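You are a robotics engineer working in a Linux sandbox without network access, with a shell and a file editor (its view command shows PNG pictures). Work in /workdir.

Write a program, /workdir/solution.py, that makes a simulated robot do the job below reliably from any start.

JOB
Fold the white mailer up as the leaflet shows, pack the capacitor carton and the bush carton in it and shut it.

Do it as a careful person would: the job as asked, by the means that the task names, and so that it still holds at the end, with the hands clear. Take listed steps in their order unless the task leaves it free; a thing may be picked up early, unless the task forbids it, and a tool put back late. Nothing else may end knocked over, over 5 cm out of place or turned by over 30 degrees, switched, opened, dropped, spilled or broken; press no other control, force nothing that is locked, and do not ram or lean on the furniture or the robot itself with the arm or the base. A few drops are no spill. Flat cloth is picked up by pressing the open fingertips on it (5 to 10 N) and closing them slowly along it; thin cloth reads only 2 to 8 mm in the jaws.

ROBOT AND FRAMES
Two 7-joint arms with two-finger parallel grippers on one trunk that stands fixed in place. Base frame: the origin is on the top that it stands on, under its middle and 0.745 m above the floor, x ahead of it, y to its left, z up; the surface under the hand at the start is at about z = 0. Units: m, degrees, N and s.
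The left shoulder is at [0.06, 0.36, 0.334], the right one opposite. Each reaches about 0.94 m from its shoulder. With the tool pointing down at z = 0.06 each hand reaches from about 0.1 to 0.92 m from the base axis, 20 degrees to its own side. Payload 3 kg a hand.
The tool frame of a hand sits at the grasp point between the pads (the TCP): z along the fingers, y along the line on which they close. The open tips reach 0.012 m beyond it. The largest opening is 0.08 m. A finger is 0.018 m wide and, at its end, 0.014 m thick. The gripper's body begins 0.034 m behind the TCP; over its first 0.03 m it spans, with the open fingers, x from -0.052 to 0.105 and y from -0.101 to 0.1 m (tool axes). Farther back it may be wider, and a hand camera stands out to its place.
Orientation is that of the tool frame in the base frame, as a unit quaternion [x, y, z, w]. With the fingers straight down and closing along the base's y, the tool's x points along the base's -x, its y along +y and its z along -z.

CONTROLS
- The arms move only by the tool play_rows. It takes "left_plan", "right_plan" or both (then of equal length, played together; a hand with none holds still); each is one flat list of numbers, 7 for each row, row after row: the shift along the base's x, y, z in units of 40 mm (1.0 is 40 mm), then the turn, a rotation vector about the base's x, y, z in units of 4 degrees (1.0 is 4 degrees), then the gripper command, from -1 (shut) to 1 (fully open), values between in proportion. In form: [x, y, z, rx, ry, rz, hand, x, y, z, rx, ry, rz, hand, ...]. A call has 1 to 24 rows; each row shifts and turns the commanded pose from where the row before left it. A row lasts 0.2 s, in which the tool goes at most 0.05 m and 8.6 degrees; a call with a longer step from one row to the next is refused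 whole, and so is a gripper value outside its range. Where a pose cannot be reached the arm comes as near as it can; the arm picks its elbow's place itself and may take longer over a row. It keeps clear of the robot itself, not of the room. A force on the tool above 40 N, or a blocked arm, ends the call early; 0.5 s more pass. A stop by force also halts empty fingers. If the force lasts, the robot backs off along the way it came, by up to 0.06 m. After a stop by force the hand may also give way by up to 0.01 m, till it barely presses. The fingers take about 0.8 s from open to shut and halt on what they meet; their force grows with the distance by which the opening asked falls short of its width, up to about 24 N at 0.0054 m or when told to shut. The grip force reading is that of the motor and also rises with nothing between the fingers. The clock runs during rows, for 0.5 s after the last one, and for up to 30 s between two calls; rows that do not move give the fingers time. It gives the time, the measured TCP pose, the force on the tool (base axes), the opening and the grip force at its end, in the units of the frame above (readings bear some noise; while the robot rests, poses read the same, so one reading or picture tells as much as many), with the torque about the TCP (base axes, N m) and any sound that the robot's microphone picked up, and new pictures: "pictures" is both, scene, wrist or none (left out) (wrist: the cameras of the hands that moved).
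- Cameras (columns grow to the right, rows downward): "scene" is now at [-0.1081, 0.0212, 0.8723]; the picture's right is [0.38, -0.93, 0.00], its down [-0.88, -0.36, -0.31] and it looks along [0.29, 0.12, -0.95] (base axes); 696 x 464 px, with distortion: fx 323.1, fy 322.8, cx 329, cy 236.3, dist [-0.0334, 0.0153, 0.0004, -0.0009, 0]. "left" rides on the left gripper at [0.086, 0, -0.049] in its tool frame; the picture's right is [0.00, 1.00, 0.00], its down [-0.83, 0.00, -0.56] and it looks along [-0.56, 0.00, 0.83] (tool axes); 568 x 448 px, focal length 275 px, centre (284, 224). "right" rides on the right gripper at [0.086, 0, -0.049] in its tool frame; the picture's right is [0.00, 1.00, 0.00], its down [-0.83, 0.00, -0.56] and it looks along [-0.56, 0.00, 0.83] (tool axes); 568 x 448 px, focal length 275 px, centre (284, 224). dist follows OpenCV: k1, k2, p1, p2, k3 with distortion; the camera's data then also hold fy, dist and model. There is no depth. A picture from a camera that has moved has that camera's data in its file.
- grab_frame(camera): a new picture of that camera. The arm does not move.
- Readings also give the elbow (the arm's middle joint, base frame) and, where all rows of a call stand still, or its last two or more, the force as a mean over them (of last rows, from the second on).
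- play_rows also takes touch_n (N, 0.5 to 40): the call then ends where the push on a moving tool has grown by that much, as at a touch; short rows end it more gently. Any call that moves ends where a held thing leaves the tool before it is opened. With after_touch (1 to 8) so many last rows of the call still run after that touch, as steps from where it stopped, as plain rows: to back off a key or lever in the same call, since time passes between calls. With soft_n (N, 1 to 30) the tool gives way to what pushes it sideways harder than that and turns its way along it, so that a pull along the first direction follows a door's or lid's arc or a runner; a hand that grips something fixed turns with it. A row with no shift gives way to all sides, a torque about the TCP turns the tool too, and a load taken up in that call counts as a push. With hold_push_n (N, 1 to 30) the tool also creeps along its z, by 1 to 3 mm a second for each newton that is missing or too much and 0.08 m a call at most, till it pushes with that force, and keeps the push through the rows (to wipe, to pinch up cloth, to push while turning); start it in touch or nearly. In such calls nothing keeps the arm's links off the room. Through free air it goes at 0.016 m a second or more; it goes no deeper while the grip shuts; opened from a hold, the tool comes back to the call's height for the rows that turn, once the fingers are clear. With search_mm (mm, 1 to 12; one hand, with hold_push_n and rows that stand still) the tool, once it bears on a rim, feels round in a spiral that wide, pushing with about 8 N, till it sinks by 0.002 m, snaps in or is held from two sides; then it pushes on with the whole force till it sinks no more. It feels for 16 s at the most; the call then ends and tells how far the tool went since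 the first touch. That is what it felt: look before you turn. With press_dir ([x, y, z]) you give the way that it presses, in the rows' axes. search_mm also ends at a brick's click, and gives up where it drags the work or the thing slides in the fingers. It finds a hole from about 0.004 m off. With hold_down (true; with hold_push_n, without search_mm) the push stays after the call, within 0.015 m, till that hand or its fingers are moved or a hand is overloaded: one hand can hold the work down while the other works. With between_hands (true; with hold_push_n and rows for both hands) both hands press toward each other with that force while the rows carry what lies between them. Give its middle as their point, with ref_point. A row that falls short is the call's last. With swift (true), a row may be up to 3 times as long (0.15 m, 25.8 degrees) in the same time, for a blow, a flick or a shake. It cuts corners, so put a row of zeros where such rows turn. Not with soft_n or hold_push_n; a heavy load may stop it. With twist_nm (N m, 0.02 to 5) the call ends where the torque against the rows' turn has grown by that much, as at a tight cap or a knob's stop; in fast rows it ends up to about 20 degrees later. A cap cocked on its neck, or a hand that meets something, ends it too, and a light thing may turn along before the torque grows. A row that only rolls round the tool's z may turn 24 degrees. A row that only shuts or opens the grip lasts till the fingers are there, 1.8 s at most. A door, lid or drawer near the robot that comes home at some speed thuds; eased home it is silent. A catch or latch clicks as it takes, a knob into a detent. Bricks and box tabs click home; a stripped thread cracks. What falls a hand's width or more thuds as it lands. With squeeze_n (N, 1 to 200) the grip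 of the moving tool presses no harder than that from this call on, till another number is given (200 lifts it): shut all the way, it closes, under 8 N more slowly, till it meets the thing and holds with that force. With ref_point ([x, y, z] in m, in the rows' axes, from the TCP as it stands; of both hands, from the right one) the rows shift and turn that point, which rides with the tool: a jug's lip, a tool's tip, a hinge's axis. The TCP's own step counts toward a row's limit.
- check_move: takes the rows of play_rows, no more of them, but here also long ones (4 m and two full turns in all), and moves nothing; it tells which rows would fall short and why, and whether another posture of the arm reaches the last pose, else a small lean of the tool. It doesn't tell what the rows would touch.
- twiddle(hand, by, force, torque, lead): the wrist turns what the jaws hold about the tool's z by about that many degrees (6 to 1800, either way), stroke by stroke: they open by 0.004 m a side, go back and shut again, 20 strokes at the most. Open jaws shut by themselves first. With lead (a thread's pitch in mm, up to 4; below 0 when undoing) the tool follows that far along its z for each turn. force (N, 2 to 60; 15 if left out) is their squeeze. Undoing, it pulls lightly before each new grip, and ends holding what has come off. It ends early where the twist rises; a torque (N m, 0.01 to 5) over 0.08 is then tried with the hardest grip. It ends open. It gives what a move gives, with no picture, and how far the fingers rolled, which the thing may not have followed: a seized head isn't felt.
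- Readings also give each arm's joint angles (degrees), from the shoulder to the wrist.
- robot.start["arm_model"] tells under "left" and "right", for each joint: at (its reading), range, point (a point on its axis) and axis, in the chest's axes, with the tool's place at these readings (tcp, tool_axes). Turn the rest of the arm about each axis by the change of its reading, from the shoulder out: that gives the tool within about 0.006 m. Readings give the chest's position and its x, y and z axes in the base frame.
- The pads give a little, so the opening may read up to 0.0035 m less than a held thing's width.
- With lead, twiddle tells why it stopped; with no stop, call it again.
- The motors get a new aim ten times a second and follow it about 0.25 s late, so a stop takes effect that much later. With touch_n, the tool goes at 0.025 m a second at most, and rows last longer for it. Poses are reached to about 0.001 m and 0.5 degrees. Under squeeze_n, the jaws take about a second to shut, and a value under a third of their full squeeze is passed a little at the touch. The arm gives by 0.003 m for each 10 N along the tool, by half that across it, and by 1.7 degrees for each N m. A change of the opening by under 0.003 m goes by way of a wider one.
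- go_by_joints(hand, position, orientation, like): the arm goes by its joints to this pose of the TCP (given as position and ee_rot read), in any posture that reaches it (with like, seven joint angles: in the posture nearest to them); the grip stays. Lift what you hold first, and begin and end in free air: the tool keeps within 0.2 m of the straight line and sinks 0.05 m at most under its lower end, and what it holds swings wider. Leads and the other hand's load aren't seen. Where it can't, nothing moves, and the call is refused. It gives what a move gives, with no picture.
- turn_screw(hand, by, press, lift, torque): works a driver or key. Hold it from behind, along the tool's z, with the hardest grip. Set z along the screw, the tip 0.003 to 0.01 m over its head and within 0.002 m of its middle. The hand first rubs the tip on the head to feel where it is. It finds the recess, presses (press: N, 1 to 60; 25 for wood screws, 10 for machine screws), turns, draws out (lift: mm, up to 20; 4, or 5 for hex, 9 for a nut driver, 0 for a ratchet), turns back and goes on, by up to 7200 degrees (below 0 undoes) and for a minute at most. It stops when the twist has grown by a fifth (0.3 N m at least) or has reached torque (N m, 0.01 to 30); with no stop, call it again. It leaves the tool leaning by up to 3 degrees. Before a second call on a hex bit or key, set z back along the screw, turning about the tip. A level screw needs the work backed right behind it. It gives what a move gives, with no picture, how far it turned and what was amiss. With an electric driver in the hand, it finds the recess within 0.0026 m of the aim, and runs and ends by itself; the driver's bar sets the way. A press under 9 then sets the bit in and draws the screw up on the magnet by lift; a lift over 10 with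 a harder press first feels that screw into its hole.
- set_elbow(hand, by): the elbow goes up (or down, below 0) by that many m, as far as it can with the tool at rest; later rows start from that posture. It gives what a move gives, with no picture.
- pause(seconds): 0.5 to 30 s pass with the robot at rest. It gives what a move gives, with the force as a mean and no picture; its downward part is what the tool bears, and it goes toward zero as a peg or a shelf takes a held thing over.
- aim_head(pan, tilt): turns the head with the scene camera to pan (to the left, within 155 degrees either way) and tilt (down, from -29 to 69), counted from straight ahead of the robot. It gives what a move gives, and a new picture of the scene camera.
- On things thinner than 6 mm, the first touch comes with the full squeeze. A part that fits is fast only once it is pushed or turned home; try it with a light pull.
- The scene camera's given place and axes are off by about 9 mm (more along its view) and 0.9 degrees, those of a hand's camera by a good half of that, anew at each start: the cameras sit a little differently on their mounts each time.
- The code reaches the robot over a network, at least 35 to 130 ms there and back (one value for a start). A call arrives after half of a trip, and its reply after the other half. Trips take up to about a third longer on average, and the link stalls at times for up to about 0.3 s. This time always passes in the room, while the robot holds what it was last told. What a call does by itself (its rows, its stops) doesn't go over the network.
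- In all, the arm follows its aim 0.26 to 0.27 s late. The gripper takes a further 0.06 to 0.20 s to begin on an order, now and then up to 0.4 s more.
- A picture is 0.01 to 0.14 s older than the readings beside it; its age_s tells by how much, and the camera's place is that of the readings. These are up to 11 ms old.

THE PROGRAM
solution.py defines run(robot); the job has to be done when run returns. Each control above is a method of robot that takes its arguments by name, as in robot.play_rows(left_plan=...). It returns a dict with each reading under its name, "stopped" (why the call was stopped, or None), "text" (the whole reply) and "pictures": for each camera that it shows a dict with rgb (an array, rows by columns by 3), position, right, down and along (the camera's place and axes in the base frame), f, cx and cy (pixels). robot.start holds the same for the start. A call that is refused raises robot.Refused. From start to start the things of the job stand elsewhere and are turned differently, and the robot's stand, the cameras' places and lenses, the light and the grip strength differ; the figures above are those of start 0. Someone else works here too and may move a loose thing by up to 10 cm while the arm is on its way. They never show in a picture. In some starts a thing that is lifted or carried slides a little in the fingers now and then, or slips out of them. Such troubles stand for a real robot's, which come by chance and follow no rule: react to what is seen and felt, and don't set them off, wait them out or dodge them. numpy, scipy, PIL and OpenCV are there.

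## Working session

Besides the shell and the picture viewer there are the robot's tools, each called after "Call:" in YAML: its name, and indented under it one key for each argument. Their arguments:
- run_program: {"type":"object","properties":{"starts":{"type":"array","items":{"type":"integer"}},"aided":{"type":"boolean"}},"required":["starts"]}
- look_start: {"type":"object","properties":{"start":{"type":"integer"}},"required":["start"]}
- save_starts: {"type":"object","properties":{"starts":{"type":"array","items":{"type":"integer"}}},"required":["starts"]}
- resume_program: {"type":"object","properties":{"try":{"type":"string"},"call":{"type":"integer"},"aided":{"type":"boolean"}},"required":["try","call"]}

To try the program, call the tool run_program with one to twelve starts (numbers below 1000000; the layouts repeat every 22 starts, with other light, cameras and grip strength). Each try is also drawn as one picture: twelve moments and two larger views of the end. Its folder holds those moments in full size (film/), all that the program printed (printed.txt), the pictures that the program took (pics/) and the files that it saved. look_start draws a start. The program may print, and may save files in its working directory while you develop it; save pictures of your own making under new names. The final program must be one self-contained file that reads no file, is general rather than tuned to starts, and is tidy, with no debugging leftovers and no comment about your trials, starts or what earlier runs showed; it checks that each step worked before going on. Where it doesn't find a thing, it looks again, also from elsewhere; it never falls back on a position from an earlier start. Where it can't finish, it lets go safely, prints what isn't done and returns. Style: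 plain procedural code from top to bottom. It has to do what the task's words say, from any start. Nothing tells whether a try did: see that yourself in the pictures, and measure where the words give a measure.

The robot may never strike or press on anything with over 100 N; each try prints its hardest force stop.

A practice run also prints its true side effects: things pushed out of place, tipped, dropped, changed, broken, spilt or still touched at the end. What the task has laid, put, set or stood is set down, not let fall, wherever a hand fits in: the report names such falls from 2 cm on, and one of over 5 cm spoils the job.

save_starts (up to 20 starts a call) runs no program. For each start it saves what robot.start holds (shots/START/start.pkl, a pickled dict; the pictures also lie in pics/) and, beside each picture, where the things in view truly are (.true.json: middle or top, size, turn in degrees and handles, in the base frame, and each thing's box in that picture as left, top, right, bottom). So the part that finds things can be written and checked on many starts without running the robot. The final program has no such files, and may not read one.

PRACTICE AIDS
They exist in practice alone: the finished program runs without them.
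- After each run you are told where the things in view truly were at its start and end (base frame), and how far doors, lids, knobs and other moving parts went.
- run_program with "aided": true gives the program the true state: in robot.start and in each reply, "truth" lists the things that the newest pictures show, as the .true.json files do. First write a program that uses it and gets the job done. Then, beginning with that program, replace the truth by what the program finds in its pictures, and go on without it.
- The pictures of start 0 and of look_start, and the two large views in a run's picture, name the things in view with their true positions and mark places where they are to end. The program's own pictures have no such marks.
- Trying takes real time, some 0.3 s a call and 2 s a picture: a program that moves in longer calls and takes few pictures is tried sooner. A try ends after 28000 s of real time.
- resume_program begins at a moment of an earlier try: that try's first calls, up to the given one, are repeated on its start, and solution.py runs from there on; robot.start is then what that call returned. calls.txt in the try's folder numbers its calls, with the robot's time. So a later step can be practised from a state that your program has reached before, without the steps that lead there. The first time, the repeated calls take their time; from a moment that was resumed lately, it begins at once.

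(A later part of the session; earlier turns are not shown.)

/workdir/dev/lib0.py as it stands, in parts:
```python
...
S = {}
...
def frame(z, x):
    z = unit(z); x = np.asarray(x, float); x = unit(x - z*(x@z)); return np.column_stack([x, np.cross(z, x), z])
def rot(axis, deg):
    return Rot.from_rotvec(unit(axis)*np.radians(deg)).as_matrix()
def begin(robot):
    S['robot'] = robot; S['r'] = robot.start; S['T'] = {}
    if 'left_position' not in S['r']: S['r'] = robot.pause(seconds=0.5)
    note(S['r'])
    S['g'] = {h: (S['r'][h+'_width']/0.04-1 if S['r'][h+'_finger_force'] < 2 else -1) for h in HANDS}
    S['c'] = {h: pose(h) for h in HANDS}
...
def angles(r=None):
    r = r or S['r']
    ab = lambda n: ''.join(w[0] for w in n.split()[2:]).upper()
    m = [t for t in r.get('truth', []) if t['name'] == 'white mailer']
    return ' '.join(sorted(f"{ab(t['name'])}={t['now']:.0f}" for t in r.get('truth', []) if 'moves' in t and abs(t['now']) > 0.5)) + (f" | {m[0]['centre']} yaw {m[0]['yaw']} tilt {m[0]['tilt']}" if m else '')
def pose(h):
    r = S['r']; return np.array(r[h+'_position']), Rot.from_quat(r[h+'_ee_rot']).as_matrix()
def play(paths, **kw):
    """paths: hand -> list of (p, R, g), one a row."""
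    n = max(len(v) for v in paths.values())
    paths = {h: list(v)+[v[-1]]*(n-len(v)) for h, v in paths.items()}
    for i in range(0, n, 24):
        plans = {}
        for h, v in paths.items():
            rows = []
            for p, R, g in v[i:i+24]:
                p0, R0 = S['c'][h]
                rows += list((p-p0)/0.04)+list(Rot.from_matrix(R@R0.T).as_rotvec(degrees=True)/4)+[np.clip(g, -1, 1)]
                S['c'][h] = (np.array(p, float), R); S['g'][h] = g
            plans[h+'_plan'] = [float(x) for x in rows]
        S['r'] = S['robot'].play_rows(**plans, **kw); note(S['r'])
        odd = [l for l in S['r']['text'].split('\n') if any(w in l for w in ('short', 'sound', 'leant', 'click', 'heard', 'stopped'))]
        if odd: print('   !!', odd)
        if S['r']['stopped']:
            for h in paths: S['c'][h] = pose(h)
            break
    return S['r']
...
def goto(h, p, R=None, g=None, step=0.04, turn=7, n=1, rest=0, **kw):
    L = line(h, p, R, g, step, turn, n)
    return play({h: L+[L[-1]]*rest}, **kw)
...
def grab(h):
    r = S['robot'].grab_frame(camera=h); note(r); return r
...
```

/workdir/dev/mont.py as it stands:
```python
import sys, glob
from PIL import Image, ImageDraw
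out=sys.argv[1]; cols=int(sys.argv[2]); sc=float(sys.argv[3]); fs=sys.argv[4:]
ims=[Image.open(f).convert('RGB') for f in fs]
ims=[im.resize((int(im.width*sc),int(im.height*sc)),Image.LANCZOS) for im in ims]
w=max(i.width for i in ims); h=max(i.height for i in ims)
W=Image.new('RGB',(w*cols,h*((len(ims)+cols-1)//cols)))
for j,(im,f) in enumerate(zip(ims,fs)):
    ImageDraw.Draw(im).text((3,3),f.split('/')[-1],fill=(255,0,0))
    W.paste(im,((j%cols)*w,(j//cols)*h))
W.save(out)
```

View /workdir/pics/a.png

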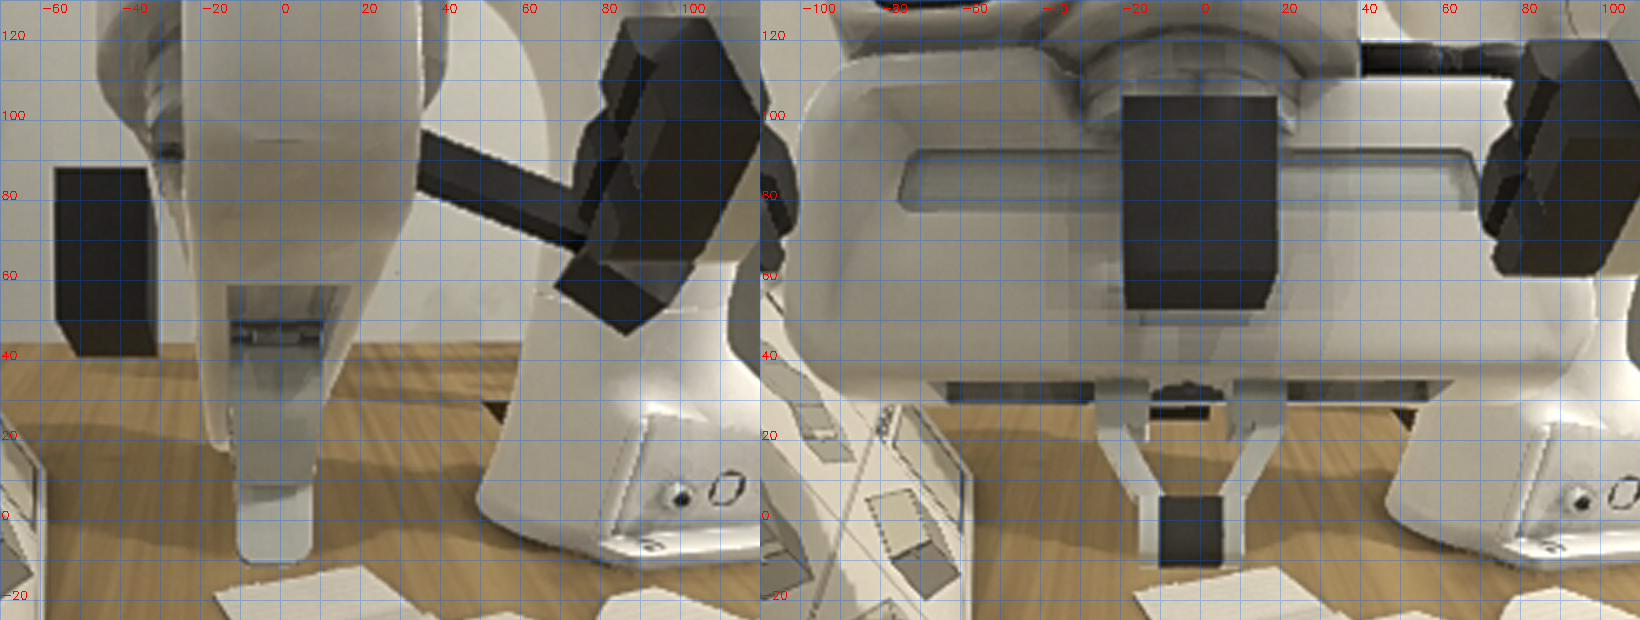

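View /workdir/pics/b.png

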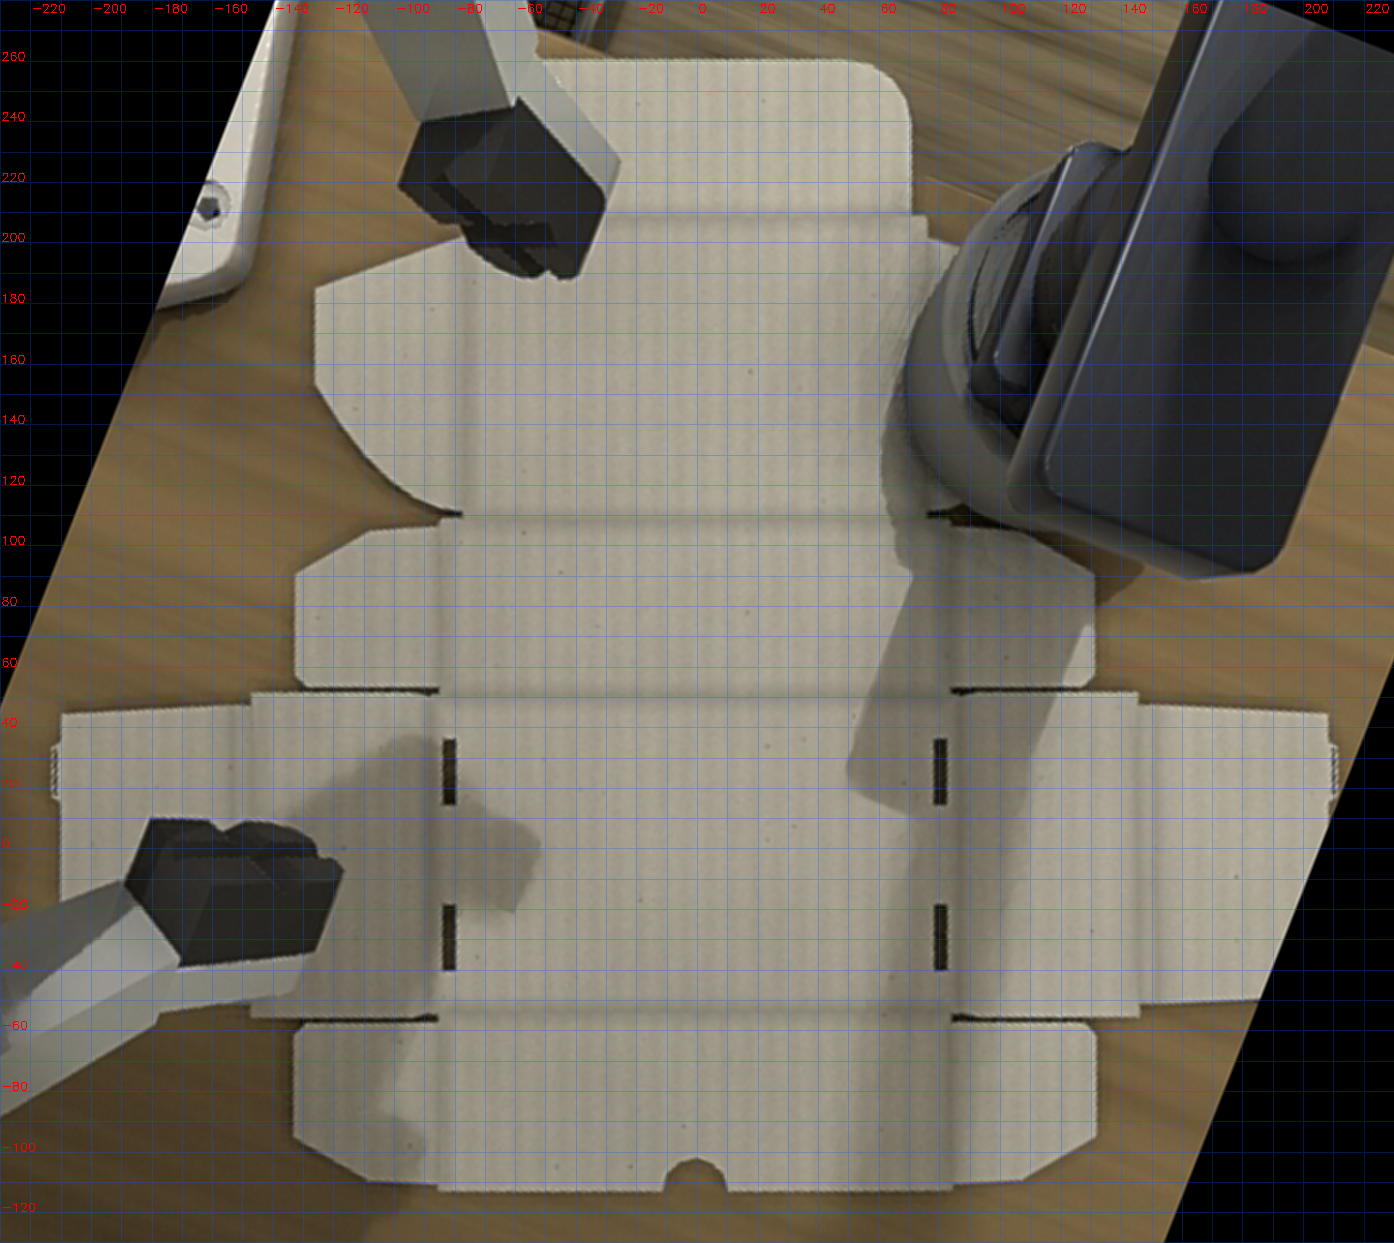

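```bash
cd /workdir
python3 - <<'EOF'
import re
s=open('/workdir/dev/lib0.py').read()
s=s.replace("""        if S['r']['stopped']:
            for h in paths""","""        if S['r']['stopped'] or 'out of reach' in S['r']['text']:
            for h in paths""")
s=s.replace("if odd: print('   !!', odd)","odd = [l[:170] for l in odd if 'as much as was asked' not in l]\n        if odd: print('   !!', odd)")
s+='''
def mailer():
    t = S['T']['white mailer']; S['M'] = rot([0,0,1], t['yaw']); S['O'] = np.array([t['centre'][0], t['centre'][1], 0])
def W(u, v, z): return S['O']+S['M']@np.array([u, v, z])/1000
def Wd(*d): return S['M']@np.array(d, float)
def showm(h, tag=''):
    r = S['r']; F = r.get(h+'_mean force', r[h+'_ft_force'])
    print(tag, h[0], np.round(S['M'].T@(pose(h)[0]-S['O'])*1000, 1), 'err', np.round(S['M'].T@(pose(h)[0]-S['c'][h][0])*1000, 1), 'F', np.round(S['M'].T@F, 2), angles())
'''
open('/workdir/dev/lib0.py','w').write(s)
EOF
cat dev/lib0.py > solution.py; cat >> solution.py <<'EOF'
def run(robot):
    begin(robot); mailer()
    RR = S['M']@rot([1,0,0], -22)@frame([0,0,-1],[0,1,0])
    RL = S['M']@frame([0,0,-1],[0,-1,0])
    goto('right', [0.3,-0.08,0.2], g=-1)
    goto('right', W(-30,25,40), RR)
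    goto('right', W(-30,25,19), RR, step=0.005)
    goto('right', W(-30,25,19), n=10, hold_push_n=15, hold_down=True, press_dir=[0,0,-1])
    showm('right'); print(S['r']['text'])
    goto('left', [0.36,0.2,0.2], rot([0,0,1],-80)@frame([0,0,-1],[-1,0,0]), g=-1)
    goto('left', W(45,-130,100), RL)
    print(S['r']['left_joint angles'])
    goto('left', W(45,-126,13.0), RL, step=0.01, rest=3); showm('left')
    goto('left', W(45,-116,13.0), RL, step=0.001, touch_n=3); showm('left')
    v0 = (S['M'].T@(pose('left')[0]-S['O'])*1000)[1]
    goto('left', W(45,v0+0.6,13.0), rest=4); showm('left'); showm('right')
    for a in range(5,65,5):
        goto('left', W(45, v0+0.6+58.5*(1-np.cos(np.radians(a))), 13+58.5*np.sin(np.radians(a))), step=0.002, rest=5); showm('left', a)
    grab('left')
EOF
```

```text
(no output)
```

Call:
run_program:
  starts: [0]
  aided: true

```text
start 0: the program ran to its end; ended at 48 s after 22 calls; force stops 0; side effects: spares mailer is still touched; picture: runs/007_start0/film.png
truly, at the start (base frame, m): white mailer middle [0.19, -0.055, 0.002], turned 111.0 degrees; capacitor carton middle [0.035, 0.228, 0.009], turned -47.0 degrees; white mailer inside top [0.187, -0.057, 0.003], turned 111.0 degrees; bush carton middle [0.17, 0.215, 0.009], turned -129.0 degrees; mailer leaflet middle [0.495, -0.199, 0.133], turned -80.0 degrees; yellow t-shirt middle [0.311, 0.308, 0.032], its own corners (two of the hem, then the upper outer ends) [[0.29, 0.365, 0.001], [0.337, 0.315, 0.001], [0.301, 0.202, 0.004], [0.275, 0.28, 0.001]], the middle of its top edge [0.278, 0.293, 0.059], 18% lying open; switch base leaflet middle [0.579, 0.662, 0.468], turned -90.0 degrees; green shorts middle [0.601, 0.264, 0.031], its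 own corners (two of the hem, then the upper outer ends) [[0.638, 0.233, 0.001], [0.675, 0.33, 0.002], [0.484, 0.33, 0.002], [0.559, 0.211, 0.002]], the middle of its top edge [0.5, 0.178, 0.001], 22% lying open; white mailer left front ear middle [0.304, -0.127, 0.002], turned to -0.0 degrees (shut 90.0, open 0.0); white mailer front wall middle [0.267, -0.026, 0.002], turned to 0.0 degrees (shut 90.0, open 0.0); white mailer right front ear middle [0.227, 0.075, 0.002], turned to -0.0 degrees (shut 90.0, open 0.0); white mailer left outer wall middle [0.233, -0.165, 0.002], turned to -0.0 degrees (shut 90.0, open 0.0); white mailer left wall top middle [0.245, -0.196, 0.002], turned to 0.0 degrees (shut 90.0, open 0.0); white mailer left inner wall middle [0.256, -0.226, 0.002], turned to 0.0 degrees (shut 90.0, open 0.0)
truly, at the end (base frame, m): white mailer middle [0.191, -0.055, 0.002], turned 111.0 degrees; capacitor carton middle [0.035, 0.228, 0.009], turned -47.0 degrees; white mailer inside top [0.187, -0.057, 0.003], turned 111.0 degrees; bush carton middle [0.17, 0.215, 0.009], turned -129.0 degrees; white mailer back wall middle [0.114, -0.085, 0.002], turned to 0.0 degrees (shut 90.0, open 0.0); white mailer front wall middle [0.267, -0.026, 0.002], turned to 0.1 degrees (shut 90.0, open 0.0); white mailer right front ear middle [0.227, 0.075, 0.002], turned to -0.0 degrees (shut 90.0, open 0.0); white mailer left outer wall middle [0.233, -0.165, 0.002], turned to 0.0 degrees (shut 90.0, open 0.0); white mailer left back ear middle [0.154, -0.185, 0.002], turned to 0.0 degrees (shut 90.0, open 0.0); white mailer left wall top middle [0.245, -0.196, 0.002], turned to -0.0 degrees (shut 90.0, open 0.0); white mailer right outer wall middle [0.148,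 0.055, 0.002], turned to 0.0 degrees (shut 90.0, open 0.0); white mailer left front ear middle [0.305, -0.127, 0.002], turned to 0.0 degrees (shut 90.0, open 0.0); white mailer lid middle [0.039, -0.113, 0.002], turned to -0.0 degrees (shut 90.0, open 0.0); white mailer right back ear middle [0.077, 0.017, 0.002], turned to 0.0 degrees (shut 90.0, open 0.0); white mailer right wall top middle [0.137, 0.086, 0.002], turned to -0.0 degrees (shut 90.0, open 0.0); white mailer left lid wing middle [0.074, -0.206, 0.002], turned to 0.0 degrees (shut 90.0, open 0.0)
truly, parts that move: white mailer left front ear turns from 90 (shut) to 0 (open) degrees: -0 at the start, -0 to -0 on the way, 0 at the end; white mailer front wall turns from 90 (shut) to 0 (open) degrees: 0 at the start, 0 to 0.1 on the way, 0.1 at the end; white mailer right front ear turns from 90 (shut) to 0 (open) degrees: -0 at the start, -0 to -0 on the way, -0 at the end; white mailer left outer wall turns from 90 (shut) to 0 (open) degrees: -0 at the start, -0 to -0 on the way, 0 at the end; white mailer left wall top turns from 90 (shut) to 0 (open) degrees: 0 at the start, 0 to 0 on the way, -0 at the end; white mailer left inner wall turns from 90 (shut) to 0 (open) degrees: 0 at the start, 0 to 0 on the way, -0 at the end; white mailer left back ear turns from 90 (shut) to 0 (open) degrees: 0 at the start, 0 to 0 on the way, 0 at the end; white mailer back wall turns from 90 (shut) to 0 (open) degrees: -0 at the start, -0 to -0 on the way, 0 at the end
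nt angles: [2.1, -30.6, -0.4, 147.1, -0.2, 63.5, 1.9]
left_elbow: [-0.0289, 0.3628, 0.6465]
right_position: [0.1771, -0.0922, 0.0174]
right_ee_rot: [-0.177, 0.965, 0.037, 0.189]
right_ft_force: [-1.9, 0.6, 15.3]
right_mean force: [-2.64, 0.68, 14.06]
right_still pressing with: 15
right_wrist_torque: [0.0, 0.07, -0.01]
right_width: 0.0
right_finger_force: 18.2
right_joint angles: [4.0, -72.3, 125.7, 164.0, 122.0, 41.4, -3.4]
right_elbow: [-0.2592, -0.3137, 0.3808]
right joints allow a turn about the tool's z of: [0.0, -220.0]
chest position: [-0.0, -0.0, 0.3341]
chest axes: [[1.0, 0.0, 0.0001], [0.0, 1.0, 0.0], [-0.0001, 0.0, 1.0]]
head pan, tilt: [22.2, 71.7]
[48.5, 4.7, 5.4, 155.9, -1.3, 19.3, -104.2]
 l [  44.4 -125.4   12.4] err [-0.6  0.6 -0.6] F [0.03 0.05 0.24]  | [0.191, -0.055, 0.002] yaw 111.0 tilt 0
 l [  44.6 -121.    13.6] err [0. 0. 0.] F [-0.46 -0.36  0.3 ]  | [0.191, -0.055, 0.002] yaw 111.0 tilt 0
 l [  44.5 -120.9   12.3] err [-0.5 -0.5 -0.7] F [ 0.28 -0.11  0.11]  | [0.191, -0.055, 0.002] yaw 111.0 tilt 0
 r [-30.2  25.3  17.4] err [-0.2  0.3 -1.6] F [ 1.54  1.78 15.03]  | [0.191, -0.055, 0.002] yaw 111.0 tilt 0
5 l [  44.6 -119.9   16.4] err [-0.4  0.3 -1.7] F [ 0.25 -0.33 -0.27]  | [0.191, -0.055, 0.002] yaw 111.0 tilt 0
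10 l [  44.  -119.4   21.5] err [-1.   0.1 -1.7] F [0.11 0.11 0.16]  | [0.191, -0.055, 0.002] yaw 111.0 tilt 0
15 l [  43.2 -119.4   26.8] err [-1.8 -1.  -1.3] F [-0.04 -0.05 -0.34]  | [0.191, -0.055, 0.002] yaw 111.0 tilt 0
20 l [  44.1 -117.7   31.6] err [-0.9 -0.8 -1.4] F [-0.11  0.11  0.06]  | [0.191, -0.055, 0.002] yaw 111.0 tilt 0
25 l [  44.3 -116.3   36.8] err [-0.7 -1.3 -0.9] F [-0.13 -0.13 -0.37]  | [0.191, -0.055, 0.002] yaw 111.0 tilt 0
30 l [  44.1 -113.2   41.3] err [-0.9 -0.7 -0.9] F [ 0.   -0.05  0.05]  | [0.191, -0.055, 0.002] yaw 111.0 tilt 0
35 l [  44.8 -110.5   45.6] err [-0.2 -0.6 -1. ] F [ 0.02 -0.09  0.05]  | [0.191, -0.055, 0.002] yaw 111.0 tilt 0
40 l [  44.5 -107.7   49.3] err [-0.5 -1.  -1.3] F [-0.37 -0.1   0.1 ]  | [0.191, -0.055, 0.002] yaw 111.0 tilt 0
45 l [  44.6 -104.4   52.9] err [-0.4 -1.1 -1.5] F [0.05 0.36 0.29]  | [0.191, -0.055, 0.002] yaw 111.0 tilt 0
50 l [ 44.7 -99.4  55.7] err [-0.3  0.1 -2.1] F [-0.16  0.05  0.21]  | [0.191, -0.055, 0.002] yaw 111.0 tilt 0
55 l [ 44.4 -96.   59.5] err [-0.6 -0.5 -1.4] F [ 0.05 -0.22  0.1 ]  | [0.191, -0.055, 0.002] yaw 111.0 tilt 0
60 l [ 44.6 -91.8  63.4] err [-0.4 -0.6 -0.3] F [-0.1   0.13 -0.15]  | [0.191, -0.055, 0.002] yaw 111.0 tilt 0
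```

```bash
cd /workdir && head -12 runs/007_start0/calls.txt; cat dev/lib0.py > solution.py; cat >> solution.py <<'EOF'
def run(robot):
    begin(robot); mailer()
    def here(h): return S['M'].T@(pose(h)[0]-S['O'])*1000
    goto('left', W(45,-120.5,12.8), n=8, hold_push_n=7, press_dir=[float(x) for x in Wd(0,1,0)]); showm('left'); showm('right')
    print([l for l in S['r']['text'].split('\n') if not l.startswith(('left_','right_','chest','head'))])
    a0 = 0
    for a in range(5,50,5):
        S['c']['left'] = pose('left')
        d = 0.0585*np.array([0, np.cos(np.radians(a0))-np.cos(np.radians(a)), np.sin(np.radians(a))-np.sin(np.radians(a0))]); a0 = a
        goto('left', pose('left')[0]+Wd(*d), step=0.002, rest=4, hold_push_n=7, press_dir=[float(x) for x in Wd(0,np.cos(np.radians(a)),-np.sin(np.radians(a)))]); showm('left', a)
    grab('left'); grab('right')
EOF
```

```text
1 1.8 s play_rows
2 5.5 s play_rows
3 7.1 s play_rows
4 9.6 s play_rows
5 12.6 s play_rows
6 15.6 s play_rows
7 18.5 s play_rows
8 20.6 s play_rows
9 22.1 s play_rows
10 24.3 s play_rows
11 26.4 s play_rows
12 28.6 s play_rows
```

Call:
resume_program:
  try: "007_start0"
  call: 9
  aided: true

```text
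start 0: the program ran to its end; ended at 42 s after 12 calls; force stops 0; side effects: spares mailer is still touched; picture: runs/008_start0/film.png
truly, at the start (base frame, m): white mailer middle [0.19, -0.055, 0.002], turned 111.0 degrees; capacitor carton middle [0.035, 0.228, 0.009], turned -47.0 degrees; white mailer inside top [0.187, -0.057, 0.003], turned 111.0 degrees; bush carton middle [0.17, 0.215, 0.009], turned -129.0 degrees; mailer leaflet middle [0.495, -0.199, 0.133], turned -80.0 degrees; yellow t-shirt middle [0.311, 0.308, 0.032], its own corners (two of the hem, then the upper outer ends) [[0.29, 0.365, 0.001], [0.337, 0.315, 0.001], [0.301, 0.202, 0.004], [0.275, 0.28, 0.001]], the middle of its top edge [0.278, 0.293, 0.059], 18% lying open; switch base leaflet middle [0.579, 0.662, 0.468], turned -90.0 degrees; green shorts middle [0.601, 0.264, 0.031], its own corners (two of the hem, then the upper outer ends) [[0.638, 0.233, 0.001], [0.675, 0.33, 0.002], [0.484, 0.33, 0.002], [0.559, 0.211, 0.002]], the middle of its top edge [0.5, 0.178, 0.001], 22% lying open; white mailer left front ear middle [0.304, -0.127, 0.002], turned to -0.0 degrees (shut 90.0, open 0.0); white mailer front wall middle [0.267, -0.026, 0.002], turned to 0.0 degrees (shut 90.0, open 0.0); white mailer right front ear middle [0.227, 0.075, 0.002], turned to -0.0 degrees (shut 90.0, open 0.0); white mailer left outer wall middle [0.233, -0.165, 0.002], turned to -0.0 degrees (shut 90.0, open 0.0); white mailer left wall top middle [0.245, -0.196, 0.002], turned to 0.0 degrees (shut 90.0, open 0.0); white mailer left inner wall middle [0.256, -0.226, 0.002], turned to 0.0 degrees (shut 90.0, open 0.0)
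truly, at the end (base frame, m): white mailer middle [0.189, -0.055, 0.002], turned 112.0 degrees; capacitor carton middle [0.035, 0.228, 0.009], turned -47.0 degrees; white mailer inside top [0.185, -0.057, 0.003], turned 112.0 degrees; bush carton middle [0.17, 0.215, 0.009], turned -129.0 degrees; white mailer back wall middle [0.113, -0.086, 0.002], turned to 0.0 degrees (shut 90.0, open 0.0); white mailer front wall middle [0.265, -0.024, 0.002], turned to 0.0 degrees (shut 90.0, open 0.0); white mailer right outer wall middle [0.145, 0.054, 0.002], turned to 0.0 degrees (shut 90.0, open 0.0); white mailer right front ear middle [0.223, 0.075, 0.002], turned to 0.0 degrees (shut 90.0, open 0.0); white mailer left outer wall middle [0.234, -0.165, 0.002], turned to 0.0 degrees (shut 90.0, open 0.0); white mailer left back ear middle [0.155, -0.186, 0.002], turned to 0.0 degrees (shut 90.0, open 0.0); white mailer right wall top middle [0.132, 0.084, 0.002], turned to -0.0 degrees (shut 90.0, open 0.0); white mailer left wall top middle [0.246, -0.195, 0.002], turned to -0.0 degrees (shut 90.0, open 0.0); white mailer right back ear middle [0.074, 0.014, 0.002], turned to 0.0 degrees (shut 90.0, open 0.0); white mailer left front ear middle [0.304, -0.125, 0.002], turned to 0.0 degrees (shut 90.0, open 0.0); white mailer right inner wall middle [0.12, 0.114, 0.002], turned to -0.0 degrees (shut 90.0, open 0.0); white mailer left inner wall middle [0.258, -0.225, 0.002], turned to -0.0 degrees (shut 90.0, open 0.0)
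truly, parts that move: white mailer left front ear turns from 90 (shut) to 0 (open) degrees: -0 at the start, -0 to -0 on the way, 0 at the end; white mailer front wall turns from 90 (shut) to 0 (open) degrees: 0 at the start, 0 to 8.7 on the way, 0 at the end; white mailer right front ear turns from 90 (shut) to 0 (open) degrees: -0 at the start, -0 to -0 on the way, 0 at the end; white mailer left outer wall turns from 90 (shut) to 0 (open) degrees: -0 at the start, -0 to -0 on the way, 0 at the end; white mailer left wall top turns from 90 (shut) to 0 (open) degrees: 0 at the start, 0 to 0 on the way, -0 at the end; white mailer left inner wall turns from 90 (shut) to 0 (open) degrees: 0 at the start, 0 to 0 on the way, -0 at the end; white mailer left back ear turns from 90 (shut) to 0 (open) degrees: 0 at the start, 0 to 0 on the way, 0 at the end; white mailer back wall turns from 90 (shut) to 0 (open) degrees: -0 at the start, -0 to 0.1 on the way, 0 at the end
 l [  44.8 -119.1   12.8] err [-0.2  1.4  0. ] F [ 2.79 -5.57 -0.5 ]  | [0.19, -0.055, 0.002] yaw 111.0 tilt 0
 r [-30.2  26.5  17.2] err [-0.2  0.4 -0.1] F [ 0.22  4.2  15.5 ]  | [0.19, -0.055, 0.002] yaw 111.0 tilt 0
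['time_s: 24.3', "left joints allow a turn about the tool's z of: [150.0, -270.0]"]
5 l [  45.  -117.7   18. ] err [0.2 1.1 0.1] F [ 1.84 -6.25 -0.49] FW=5 | [0.189, -0.055, 0.002] yaw 112.0 tilt 0
10 l [  44.8 -116.7   23.1] err [-0.1  0.4  0. ] F [ 1.05 -6.44 -0.8 ] FW=9 | [0.189, -0.055, 0.002] yaw 112.0 tilt 0
15 l [  44.  -107.7   27. ] err [-0.8  7.9 -1.1] F [ 0.11  0.03 -0.02]  | [0.189, -0.055, 0.002] yaw 112.0 tilt 0
20 l [ 44.6 -92.2  26.8] err [ 0.6 14.  -5.1] F [-0.02 -0.12  0.1 ]  | [0.189, -0.055, 0.002] yaw 112.0 tilt 0
25 l [ 44.1 -76.7  24.5] err [-0.5 13.5 -7. ] F [-0.31 -0.1   0.2 ]  | [0.189, -0.055, 0.002] yaw 112.0 tilt 0
30 l [ 44.4 -61.   21.4] err [ 0.3 13.4 -7.6] F [-0.17  0.44  0.2 ]  | [0.189, -0.055, 0.002] yaw 112.0 tilt 0
35 l [ 44.6 -45.5  16.7] err [ 0.2 12.7 -9. ] F [-0.23 -0.06 -0.06]  | [0.189, -0.055, 0.002] yaw 112.0 tilt 0
40 l [ 44.  -34.4  15.1] err [-0.6  7.9 -5.6] F [ 1.27 -2.27  4.33]  | [0.189, -0.055, 0.002] yaw 112.0 tilt 0
45 l [ 44.6 -27.2  15.4] err [ 0.6  3.8 -3.5] F [ 1.25 -3.33  4.69]  | [0.189, -0.055, 0.002] yaw 112.0 tilt 0
```

```bash
cd /workdir && cat >> dev/lib0.py <<'EOF'
def here(h): return S['M'].T@(pose(h)[0]-S['O'])*1000
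def fl(v): return [float(x) for x in v]
def sind(a): return np.sin(np.radians(a))
def cosd(a): return np.cos(np.radians(a))
EOF
cat dev/lib0.py > solution.py; cat >> solution.py <<'EOF'
def run(robot):
    begin(robot); mailer()
    R = pose('left')[1]
    goto('left', W(25,-124,13.0), n=4)
    goto('left', W(25,-120.5,11.6), n=4)
    goto('left', W(25,-120.5,11.6), n=8, hold_push_n=7, press_dir=fl(Wd(0,1,0))); showm('left'); showm('right')
    v0 = here('left')[1]; S['c']['left'] = (W(25,v0,11.6), R)
    path = [(W(25, v0+0.5+58.5*(1-cosd(a)), 11.6+56*sind(a)), R, -1) for a in range(5,60,5)]
    play({'left': path+[path[-1]]*4}); showm('left')
    grab('left')
    if S['T']['front wall']['now'] < 20: return
    for v, z in ((-90,57),(-85,57),(-80,57),(-75,57),(-70,57),(-63,57),(-66,57),(-70,57),(-75,57),(-80,57),(-85,57),(-90,57),(-100,57),(-110,57)):
        goto('left', W(25,v,z), step=0.003, rest=8); showm('left')
    for k in range(2):
        S['r'] = robot.pause(seconds=10); showm('left')
EOF
```

```text
(no output)
```

Call:
resume_program:
  try: "007_start0"
  call: 9
  aided: true

```text
start 0: the program ran to its end; ended at 30 s after 5 calls; force stops 2, the hardest at 40 N; side effects: spares mailer is still touched; picture: runs/009_start0/film.png
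truly, at the start (base frame, m): white mailer middle [0.19, -0.055, 0.002], turned 111.0 degrees; capacitor carton middle [0.035, 0.228, 0.009], turned -47.0 degrees; white mailer inside top [0.187, -0.057, 0.003], turned 111.0 degrees; bush carton middle [0.17, 0.215, 0.009], turned -129.0 degrees; mailer leaflet middle [0.495, -0.199, 0.133], turned -80.0 degrees; yellow t-shirt middle [0.311, 0.308, 0.032], its own corners (two of the hem, then the upper outer ends) [[0.29, 0.365, 0.001], [0.337, 0.315, 0.001], [0.301, 0.202, 0.004], [0.275, 0.28, 0.001]], the middle of its top edge [0.278, 0.293, 0.059], 18% lying open; switch base leaflet middle [0.579, 0.662, 0.468], turned -90.0 degrees; green shorts middle [0.601, 0.264, 0.031], its own corners (two of the hem, then the upper outer ends) [[0.638, 0.233, 0.001], [0.675, 0.33, 0.002], [0.484, 0.33, 0.002], [0.559, 0.211, 0.002]], the middle of its top edge [0.5, 0.178, 0.001], 22% lying open; white mailer left front ear middle [0.304, -0.127, 0.002], turned to -0.0 degrees (shut 90.0, open 0.0); white mailer front wall middle [0.267, -0.026, 0.002], turned to 0.0 degrees (shut 90.0, open 0.0); white mailer right front ear middle [0.227, 0.075, 0.002], turned to -0.0 degrees (shut 90.0, open 0.0); white mailer left outer wall middle [0.233, -0.165, 0.002], turned to -0.0 degrees (shut 90.0, open 0.0); white mailer left wall top middle [0.245, -0.196, 0.002], turned to 0.0 degrees (shut 90.0, open 0.0); white mailer left inner wall middle [0.256, -0.226, 0.002], turned to 0.0 degrees (shut 90.0, open 0.0)
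truly, at the end (base frame, m): white mailer middle [0.181, -0.061, 0.002], turned 111.0 degrees; capacitor carton middle [0.035, 0.228, 0.009], turned -47.0 degrees; white mailer inside top [0.177, -0.063, 0.003], turned 111.0 degrees; bush carton middle [0.17, 0.215, 0.009], turned -129.0 degrees; white mailer front wall middle [0.257, -0.032, 0.002], turned to 0.0 degrees (shut 90.0, open 0.0); white mailer back wall middle [0.104, -0.091, 0.002], turned to 0.0 degrees (shut 90.0, open 0.0); white mailer left outer wall middle [0.224, -0.171, 0.002], turned to 0.0 degrees (shut 90.0, open 0.0); white mailer right front ear middle [0.217, 0.069, 0.002], turned to 0.0 degrees (shut 90.0, open 0.0); white mailer left back ear middle [0.145, -0.191, 0.002], turned to 0.0 degrees (shut 90.0, open 0.0); white mailer left wall top middle [0.236, -0.202, 0.002], turned to -0.0 degrees (shut 90.0, open 0.0); white mailer left front ear middle [0.295, -0.133, 0.002], turned to 0.0 degrees (shut 90.0, open 0.0); white mailer right outer wall middle [0.138, 0.049, 0.002], turned to 0.0 degrees (shut 90.0, open 0.0); white mailer lid middle [0.029, -0.12, 0.002], turned to 0.0 degrees (shut 90.0, open 0.0); white mailer right back ear middle [0.067, 0.01, 0.002], turned to 0.0 degrees (shut 90.0, open 0.0); white mailer left inner wall middle [0.247, -0.232, 0.002], turned to -0.0 degrees (shut 90.0, open 0.0); white mailer left lid wing middle [0.065, -0.212, 0.002], turned to 0.0 degrees (shut 90.0, open 0.0)
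truly, parts that move: white mailer left front ear turns from 90 (shut) to 0 (open) degrees: -0 at the start, -0 to -0 on the way, 0 at the end; white mailer front wall turns from 90 (shut) to 0 (open) degrees: 0 at the start, 0 to 0 on the way, 0 at the end; white mailer right front ear turns from 90 (shut) to 0 (open) degrees: -0 at the start, -0 to -0 on the way, 0 at the end; white mailer left outer wall turns from 90 (shut) to 0 (open) degrees: -0 at the start, -0 to -0 on the way, 0 at the end; white mailer left wall top turns from 90 (shut) to 0 (open) degrees: 0 at the start, 0 to 0 on the way, -0 at the end; white mailer left inner wall turns from 90 (shut) to 0 (open) degrees: 0 at the start, 0 to 0 on the way, -0 at the end; white mailer back wall turns from 90 (shut) to 0 (open) degrees: 0 at the start, 0 to 0 on the way, 0 at the end; white mailer right outer wall turns from 90 (shut) to 0 (open) degrees: 0 at the start, 0 to 0 on the way, 0 at the end
   !! ['stopped in row 4 (left hand): the force on the tool passed its limit at 40 N (the readings are from after the stop); the commanded pose is now the measured one']
   !! ['stopped in row 3 (left hand): the force on the tool passed its limit at 40 N (the readings are from after the stop); the commanded pose is now the measured one']
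 l [  25.1 -109.    12.4] err [ 0.1 11.5  0.8] F [ 0.83 -0.64  2.1 ]  | [0.181, -0.061, 0.002] yaw 111.0 tilt 0
 r [-30.   26.2  17.6] err [0.  0.1 0.3] F [ 0.34 -0.24  0.4 ]  | [0.181, -0.061, 0.002] yaw 111.0 tilt 0
 l [ 24.4 -83.8  55.9] err [-0.6 -0.2 -1.6] F [-0.11 -0.09  0.03]  | [0.181, -0.061, 0.002] yaw 111.0 tilt 0
```

```bash
cd /workdir && cat dev/lib0.py > solution.py; cat >> solution.py <<'EOF'
def run(robot):
    begin(robot); mailer()
    RL = S['M']@frame([0,0,-1],[0,-1,0])
    goto('right', [0.48,-0.2,0.36])
    goto('left', [0.36,0.2,0.2], rot([0,0,1],-80)@frame([0,0,-1],[-1,0,0]), g=-1)
    goto('left', W(45,-140,100), RL)
    goto('left', W(45,-140,16), RL, step=0.01, rest=3)
    def sh(t):
        r = S['r']; print(t, np.round(here('left'),1), np.round(S['M'].T@r.get('left_mean force', r['left_ft_force']),1), r['time_s'], S['T']['white mailer']['centre'][:2])
    for z in (16,16,15,14,13,12.5,12,11.5,11,10,9,8,10,12,13,14,20):
        goto('left', W(45,-140,z), n=2, rest=4); sh(z)
    goto('left', W(45,-140,14), n=4)
    goto('left', W(45,-140,14), n=6, hold_push_n=10, hold_down=True); sh('press')
    goto('left', W(45,-130,14), n=6, hold_push_n=10, hold_down=True); sh('drag')
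    goto('left', W(55,-130,14), n=6, hold_push_n=10, hold_down=True); sh('drag')
    goto('left', W(55,-130,30), n=4, rest=3); sh('up30')
    goto('left', W(0,50,30))
    goto('left', W(0,50,18), n=4, rest=3); sh('18')
    goto('left', W(0,50,18), n=8, hold_push_n=10, hold_down=True); sh('press')
    goto('left', W(0,40,18), n=6, hold_push_n=10, hold_down=True); sh('drag')
    goto('left', W(30,40,18), n=12, hold_push_n=10, hold_down=True); sh('drag')
    goto('left', W(30,40,18), rot([0,0,1],-20)@RL, n=12, hold_push_n=10, hold_down=True); sh('turn'); print(angles(), S['r']['left_wrist_torque'])
EOF
```

```text
(no output)
```

Call:
run_program:
  starts: [0]
  aided: true

```text
start 0: the program ran to its end; ended at 62 s after 32 calls; force stops 0; side effects: spares mailer is still touched; spares mailer back is still touched; picture: runs/010_start0/film.png
truly, at the start (base frame, m): white mailer middle [0.19, -0.055, 0.002], turned 111.0 degrees; capacitor carton middle [0.035, 0.228, 0.009], turned -47.0 degrees; white mailer inside top [0.187, -0.057, 0.003], turned 111.0 degrees; bush carton middle [0.17, 0.215, 0.009], turned -129.0 degrees; mailer leaflet middle [0.495, -0.199, 0.133], turned -80.0 degrees; yellow t-shirt middle [0.311, 0.308, 0.032], its own corners (two of the hem, then the upper outer ends) [[0.29, 0.365, 0.001], [0.337, 0.315, 0.001], [0.301, 0.202, 0.004], [0.275, 0.28, 0.001]], the middle of its top edge [0.278, 0.293, 0.059], 18% lying open; switch base leaflet middle [0.579, 0.662, 0.468], turned -90.0 degrees; green shorts middle [0.601, 0.264, 0.031], its own corners (two of the hem, then the upper outer ends) [[0.638, 0.233, 0.001], [0.675, 0.33, 0.002], [0.484, 0.33, 0.002], [0.559, 0.211, 0.002]], the middle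 of its top edge [0.5, 0.178, 0.001], 22% lying open; white mailer left front ear middle [0.304, -0.127, 0.002], turned to -0.0 degrees (shut 90.0, open 0.0); white mailer front wall middle [0.267, -0.026, 0.002], turned to 0.0 degrees (shut 90.0, open 0.0); white mailer right front ear middle [0.227, 0.075, 0.002], turned to -0.0 degrees (shut 90.0, open 0.0); white mailer left outer wall middle [0.233, -0.165, 0.002], turned to -0.0 degrees (shut 90.0, open 0.0); white mailer left wall top middle [0.245, -0.196, 0.002], turned to 0.0 degrees (shut 90.0, open 0.0); white mailer left inner wall middle [0.256, -0.226, 0.002], turned to 0.0 degrees (shut 90.0, open 0.0)
truly, at the end (base frame, m): white mailer middle [0.188, -0.036, 0.002], turned 111.0 degrees; capacitor carton middle [0.035, 0.228, 0.009], turned -47.0 degrees; bush carton middle [0.17, 0.215, 0.009], turned -129.0 degrees; white mailer back wall middle [0.112, -0.066, 0.002], turned to 0.0 degrees (shut 90.0, open 0.0); white mailer lid middle [0.037, -0.095, 0.002], turned to -0.0 degrees (shut 90.0, open 0.0); white mailer left back ear middle [0.152, -0.166, 0.002], turned to 0.0 degrees (shut 90.0, open 0.0); white mailer left outer wall middle [0.231, -0.146, 0.002], turned to 0.0 degrees (shut 90.0, open 0.0); white mailer left lid wing middle [0.072, -0.187, 0.002], turned to 0.0 degrees (shut 90.0, open 0.0); white mailer left wall top middle [0.243, -0.177, 0.002], turned to 0.0 degrees (shut 90.0, open 0.0); white mailer left front ear middle [0.303, -0.107, 0.002], turned to -0.0 degrees (shut 90.0, open 0.0); white mailer right inner wall middle [0.122, 0.135, 0.002], turned to -0.0 degrees (shut 90.0, open 0.0); white mailer tuck flap middle [-0.035, -0.123, 0.002], turned to -0.0 degrees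 (shut 90.0, open 0.0); white mailer left inner wall middle [0.255, -0.207, 0.002], turned to -0.0 degrees (shut 90.0, open 0.0); mailer leaflet middle [0.495, -0.199, 0.133], turned -80.0 degrees; yellow t-shirt middle [0.311, 0.308, 0.032], its own corners (two of the hem, then the upper outer ends) [[0.29, 0.365, 0.001], [0.337, 0.315, 0.001], [0.301, 0.202, 0.004], [0.275, 0.28, 0.001]], the middle of its top edge [0.278, 0.293, 0.059], 18% lying open
truly, parts that move: white mailer left front ear turns from 90 (shut) to 0 (open) degrees: -0 at the start, -0 to -0 on the way, -0 at the end; white mailer front wall turns from 90 (shut) to 0 (open) degrees: 0 at the start, 0 to 0 on the way, 0 at the end; white mailer right front ear turns from 90 (shut) to 0 (open) degrees: -0 at the start, -0 to -0 on the way, -0 at the end; white mailer left outer wall turns from 90 (shut) to 0 (open) degrees: -0 at the start, -0 to -0 on the way, 0 at the end; white mailer left wall top turns from 90 (shut) to 0 (open) degrees: 0 at the start, 0 to 0 on the way, 0 at the end; white mailer left inner wall turns from 90 (shut) to 0 (open) degrees: 0 at the start, 0 to 0 on the way, -0 at the end; white mailer right inner wall turns from 90 (shut) to 0 (open) degrees: 0 at the start, 0 to 0 on the way, -0 at the end; white mailer right wall top turns from 90 (shut) to 0 (open) degrees: 0 at the start, 0 to 0 on the way, -0 at the end
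16 [  43.8 -140.    15.8] [ 0.1 -0.2 -0.1] 12.2 [0.19, -0.055]
16 [  43.8 -140.    15.8] [-0.  -0.  -0.1] 14.0 [0.19, -0.055]
15 [  44.9 -140.    14.9] [0.  0.  0.1] 15.7 [0.19, -0.055]
14 [  43.5 -140.2   14.6] [ 0.3  0.  -0.2] 17.5 [0.19, -0.055]
13 [  44.4 -140.    12.6] [0.2 0.  0.2] 19.2 [0.19, -0.055]
12.5 [  43.5 -140.    12.4] [-0.1  0.1 -0.1] 21.0 [0.19, -0.055]
12 [  43.5 -140.    12.4] [-0.1 -0.1 -0.1] 22.8 [0.19, -0.055]
11.5 [  43.5 -140.1   12.3] [1.  0.4 3.1] 24.5 [0.19, -0.055]
11 [  43.8 -140.3   12.4] [-1.2  2.2  3. ] 26.3 [0.19, -0.055]
10 [  43.8 -140.3   12.3] [-1.2  3.4  5.6] 28.0 [0.19, -0.055]
9 [  43.8 -140.3   12.3] [-0.3  0.7  7.9] 29.8 [0.19, -0.055]
8 [  43.8 -140.3   12.3] [ 1.7  0.9 13.8] 31.5 [0.19, -0.055]
10 [  43.8 -140.3   12.3] [-0.2  0.7  8.2] 33.3 [0.19, -0.055]
12 [  43.8 -140.3   12.3] [0.3 0.4 3.7] 35.0 [0.19, -0.055]
13 [  44.2 -140.    13.6] [-0.1 -0.2  0. ] 36.8 [0.19, -0.055]
14 [  44.2 -140.    14.4] [ 0.1 -0.1 -0.3] 38.6 [0.19, -0.055]
20 [  43.9 -139.8   20.3] [0.  0.  0.1] 40.3 [0.19, -0.055]
press [  44.1 -140.    12.3] [2.5 0.6 9.6] 43.4 [0.19, -0.055]
drag [  43.8 -133.8   12.3] [ 1.4 -7.9 10. ] 45.2 [0.19, -0.055]
drag [  49.7 -131.    12.5] [-9.5 -0.7 10.1] 46.9 [0.19, -0.055]
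up30 [  54.6 -129.3   23.5] [-0.1  0.1 -0. ] 48.9 [0.19, -0.055]
18 [-2.2 49.6 15.4] [ 4.  -3.1 11.2] 52.4 [0.19, -0.055]
press [-2.3 49.9 15.4] [ 1.8 -1.7 10. ] 54.6 [0.19, -0.055]
drag [-2.4 41.1 15.3] [ 1.7  3.3 10.8] 56.3 [0.195, -0.055]
drag [25.2 39.7 15.1] [-2.2 -0.   9.6] 59.3 [0.188, -0.036]
turn [26.8 40.4 15.3] [ 1.8  0.4 11.7] 62.2 [0.188, -0.036]
 | [0.188, -0.036, 0.002] yaw 111.0 tilt 0 [0.04, 0.01, 0.06]
```

```bash
cd /workdir && cat dev/lib0.py > solution.py; cat >> solution.py <<'EOF'
def run(robot):
    begin(robot); mailer()
    RL = S['M']@frame([0,0,-1],[0,-1,0])
    S['c']['left'] = (W(45,-140,100), RL)
    def sh(t):
        r = S['r']; m = S['T']['white mailer']
        print(t, np.round(here('left'),1), np.round(S['M'].T@r.get('left_mean force', r['left_ft_force']),1), r['left_width'], np.round(S['M'].T@(m['centre']-S['O'])*1000)[:2], m['yaw'])
    for name, R, g, z0, u0 in (('flat', RL, -1, 15.3, 0), ('tiltY', RL@rot([0,1,0],15), -1, 17.3, 0), ('open', RL, 1, 15.3, 0), ('half tiltX', RL@rot([1,0,0],10), -1, 3.3+12*cosd(10)+14*sind(10), 0), ('open tiltY', RL@rot([0,1,0],15), 1, 17.3, 0)):
        goto('left', W(0,50,40), R, g=g, rest=4)
        goto('left', W(0,50,z0+2), step=0.005, rest=2)
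        goto('left', W(0,50,z0-3.3), step=0.001, rest=4); sh(name)
        goto('left', W(0,10,z0-3.3), step=0.004, rest=3); sh(' drag')
        goto('left', W(0,50,z0-3.3), step=0.004, rest=3); sh(' back')
        goto('left', W(0,50,40))
EOF
```

```text
(no output)
```

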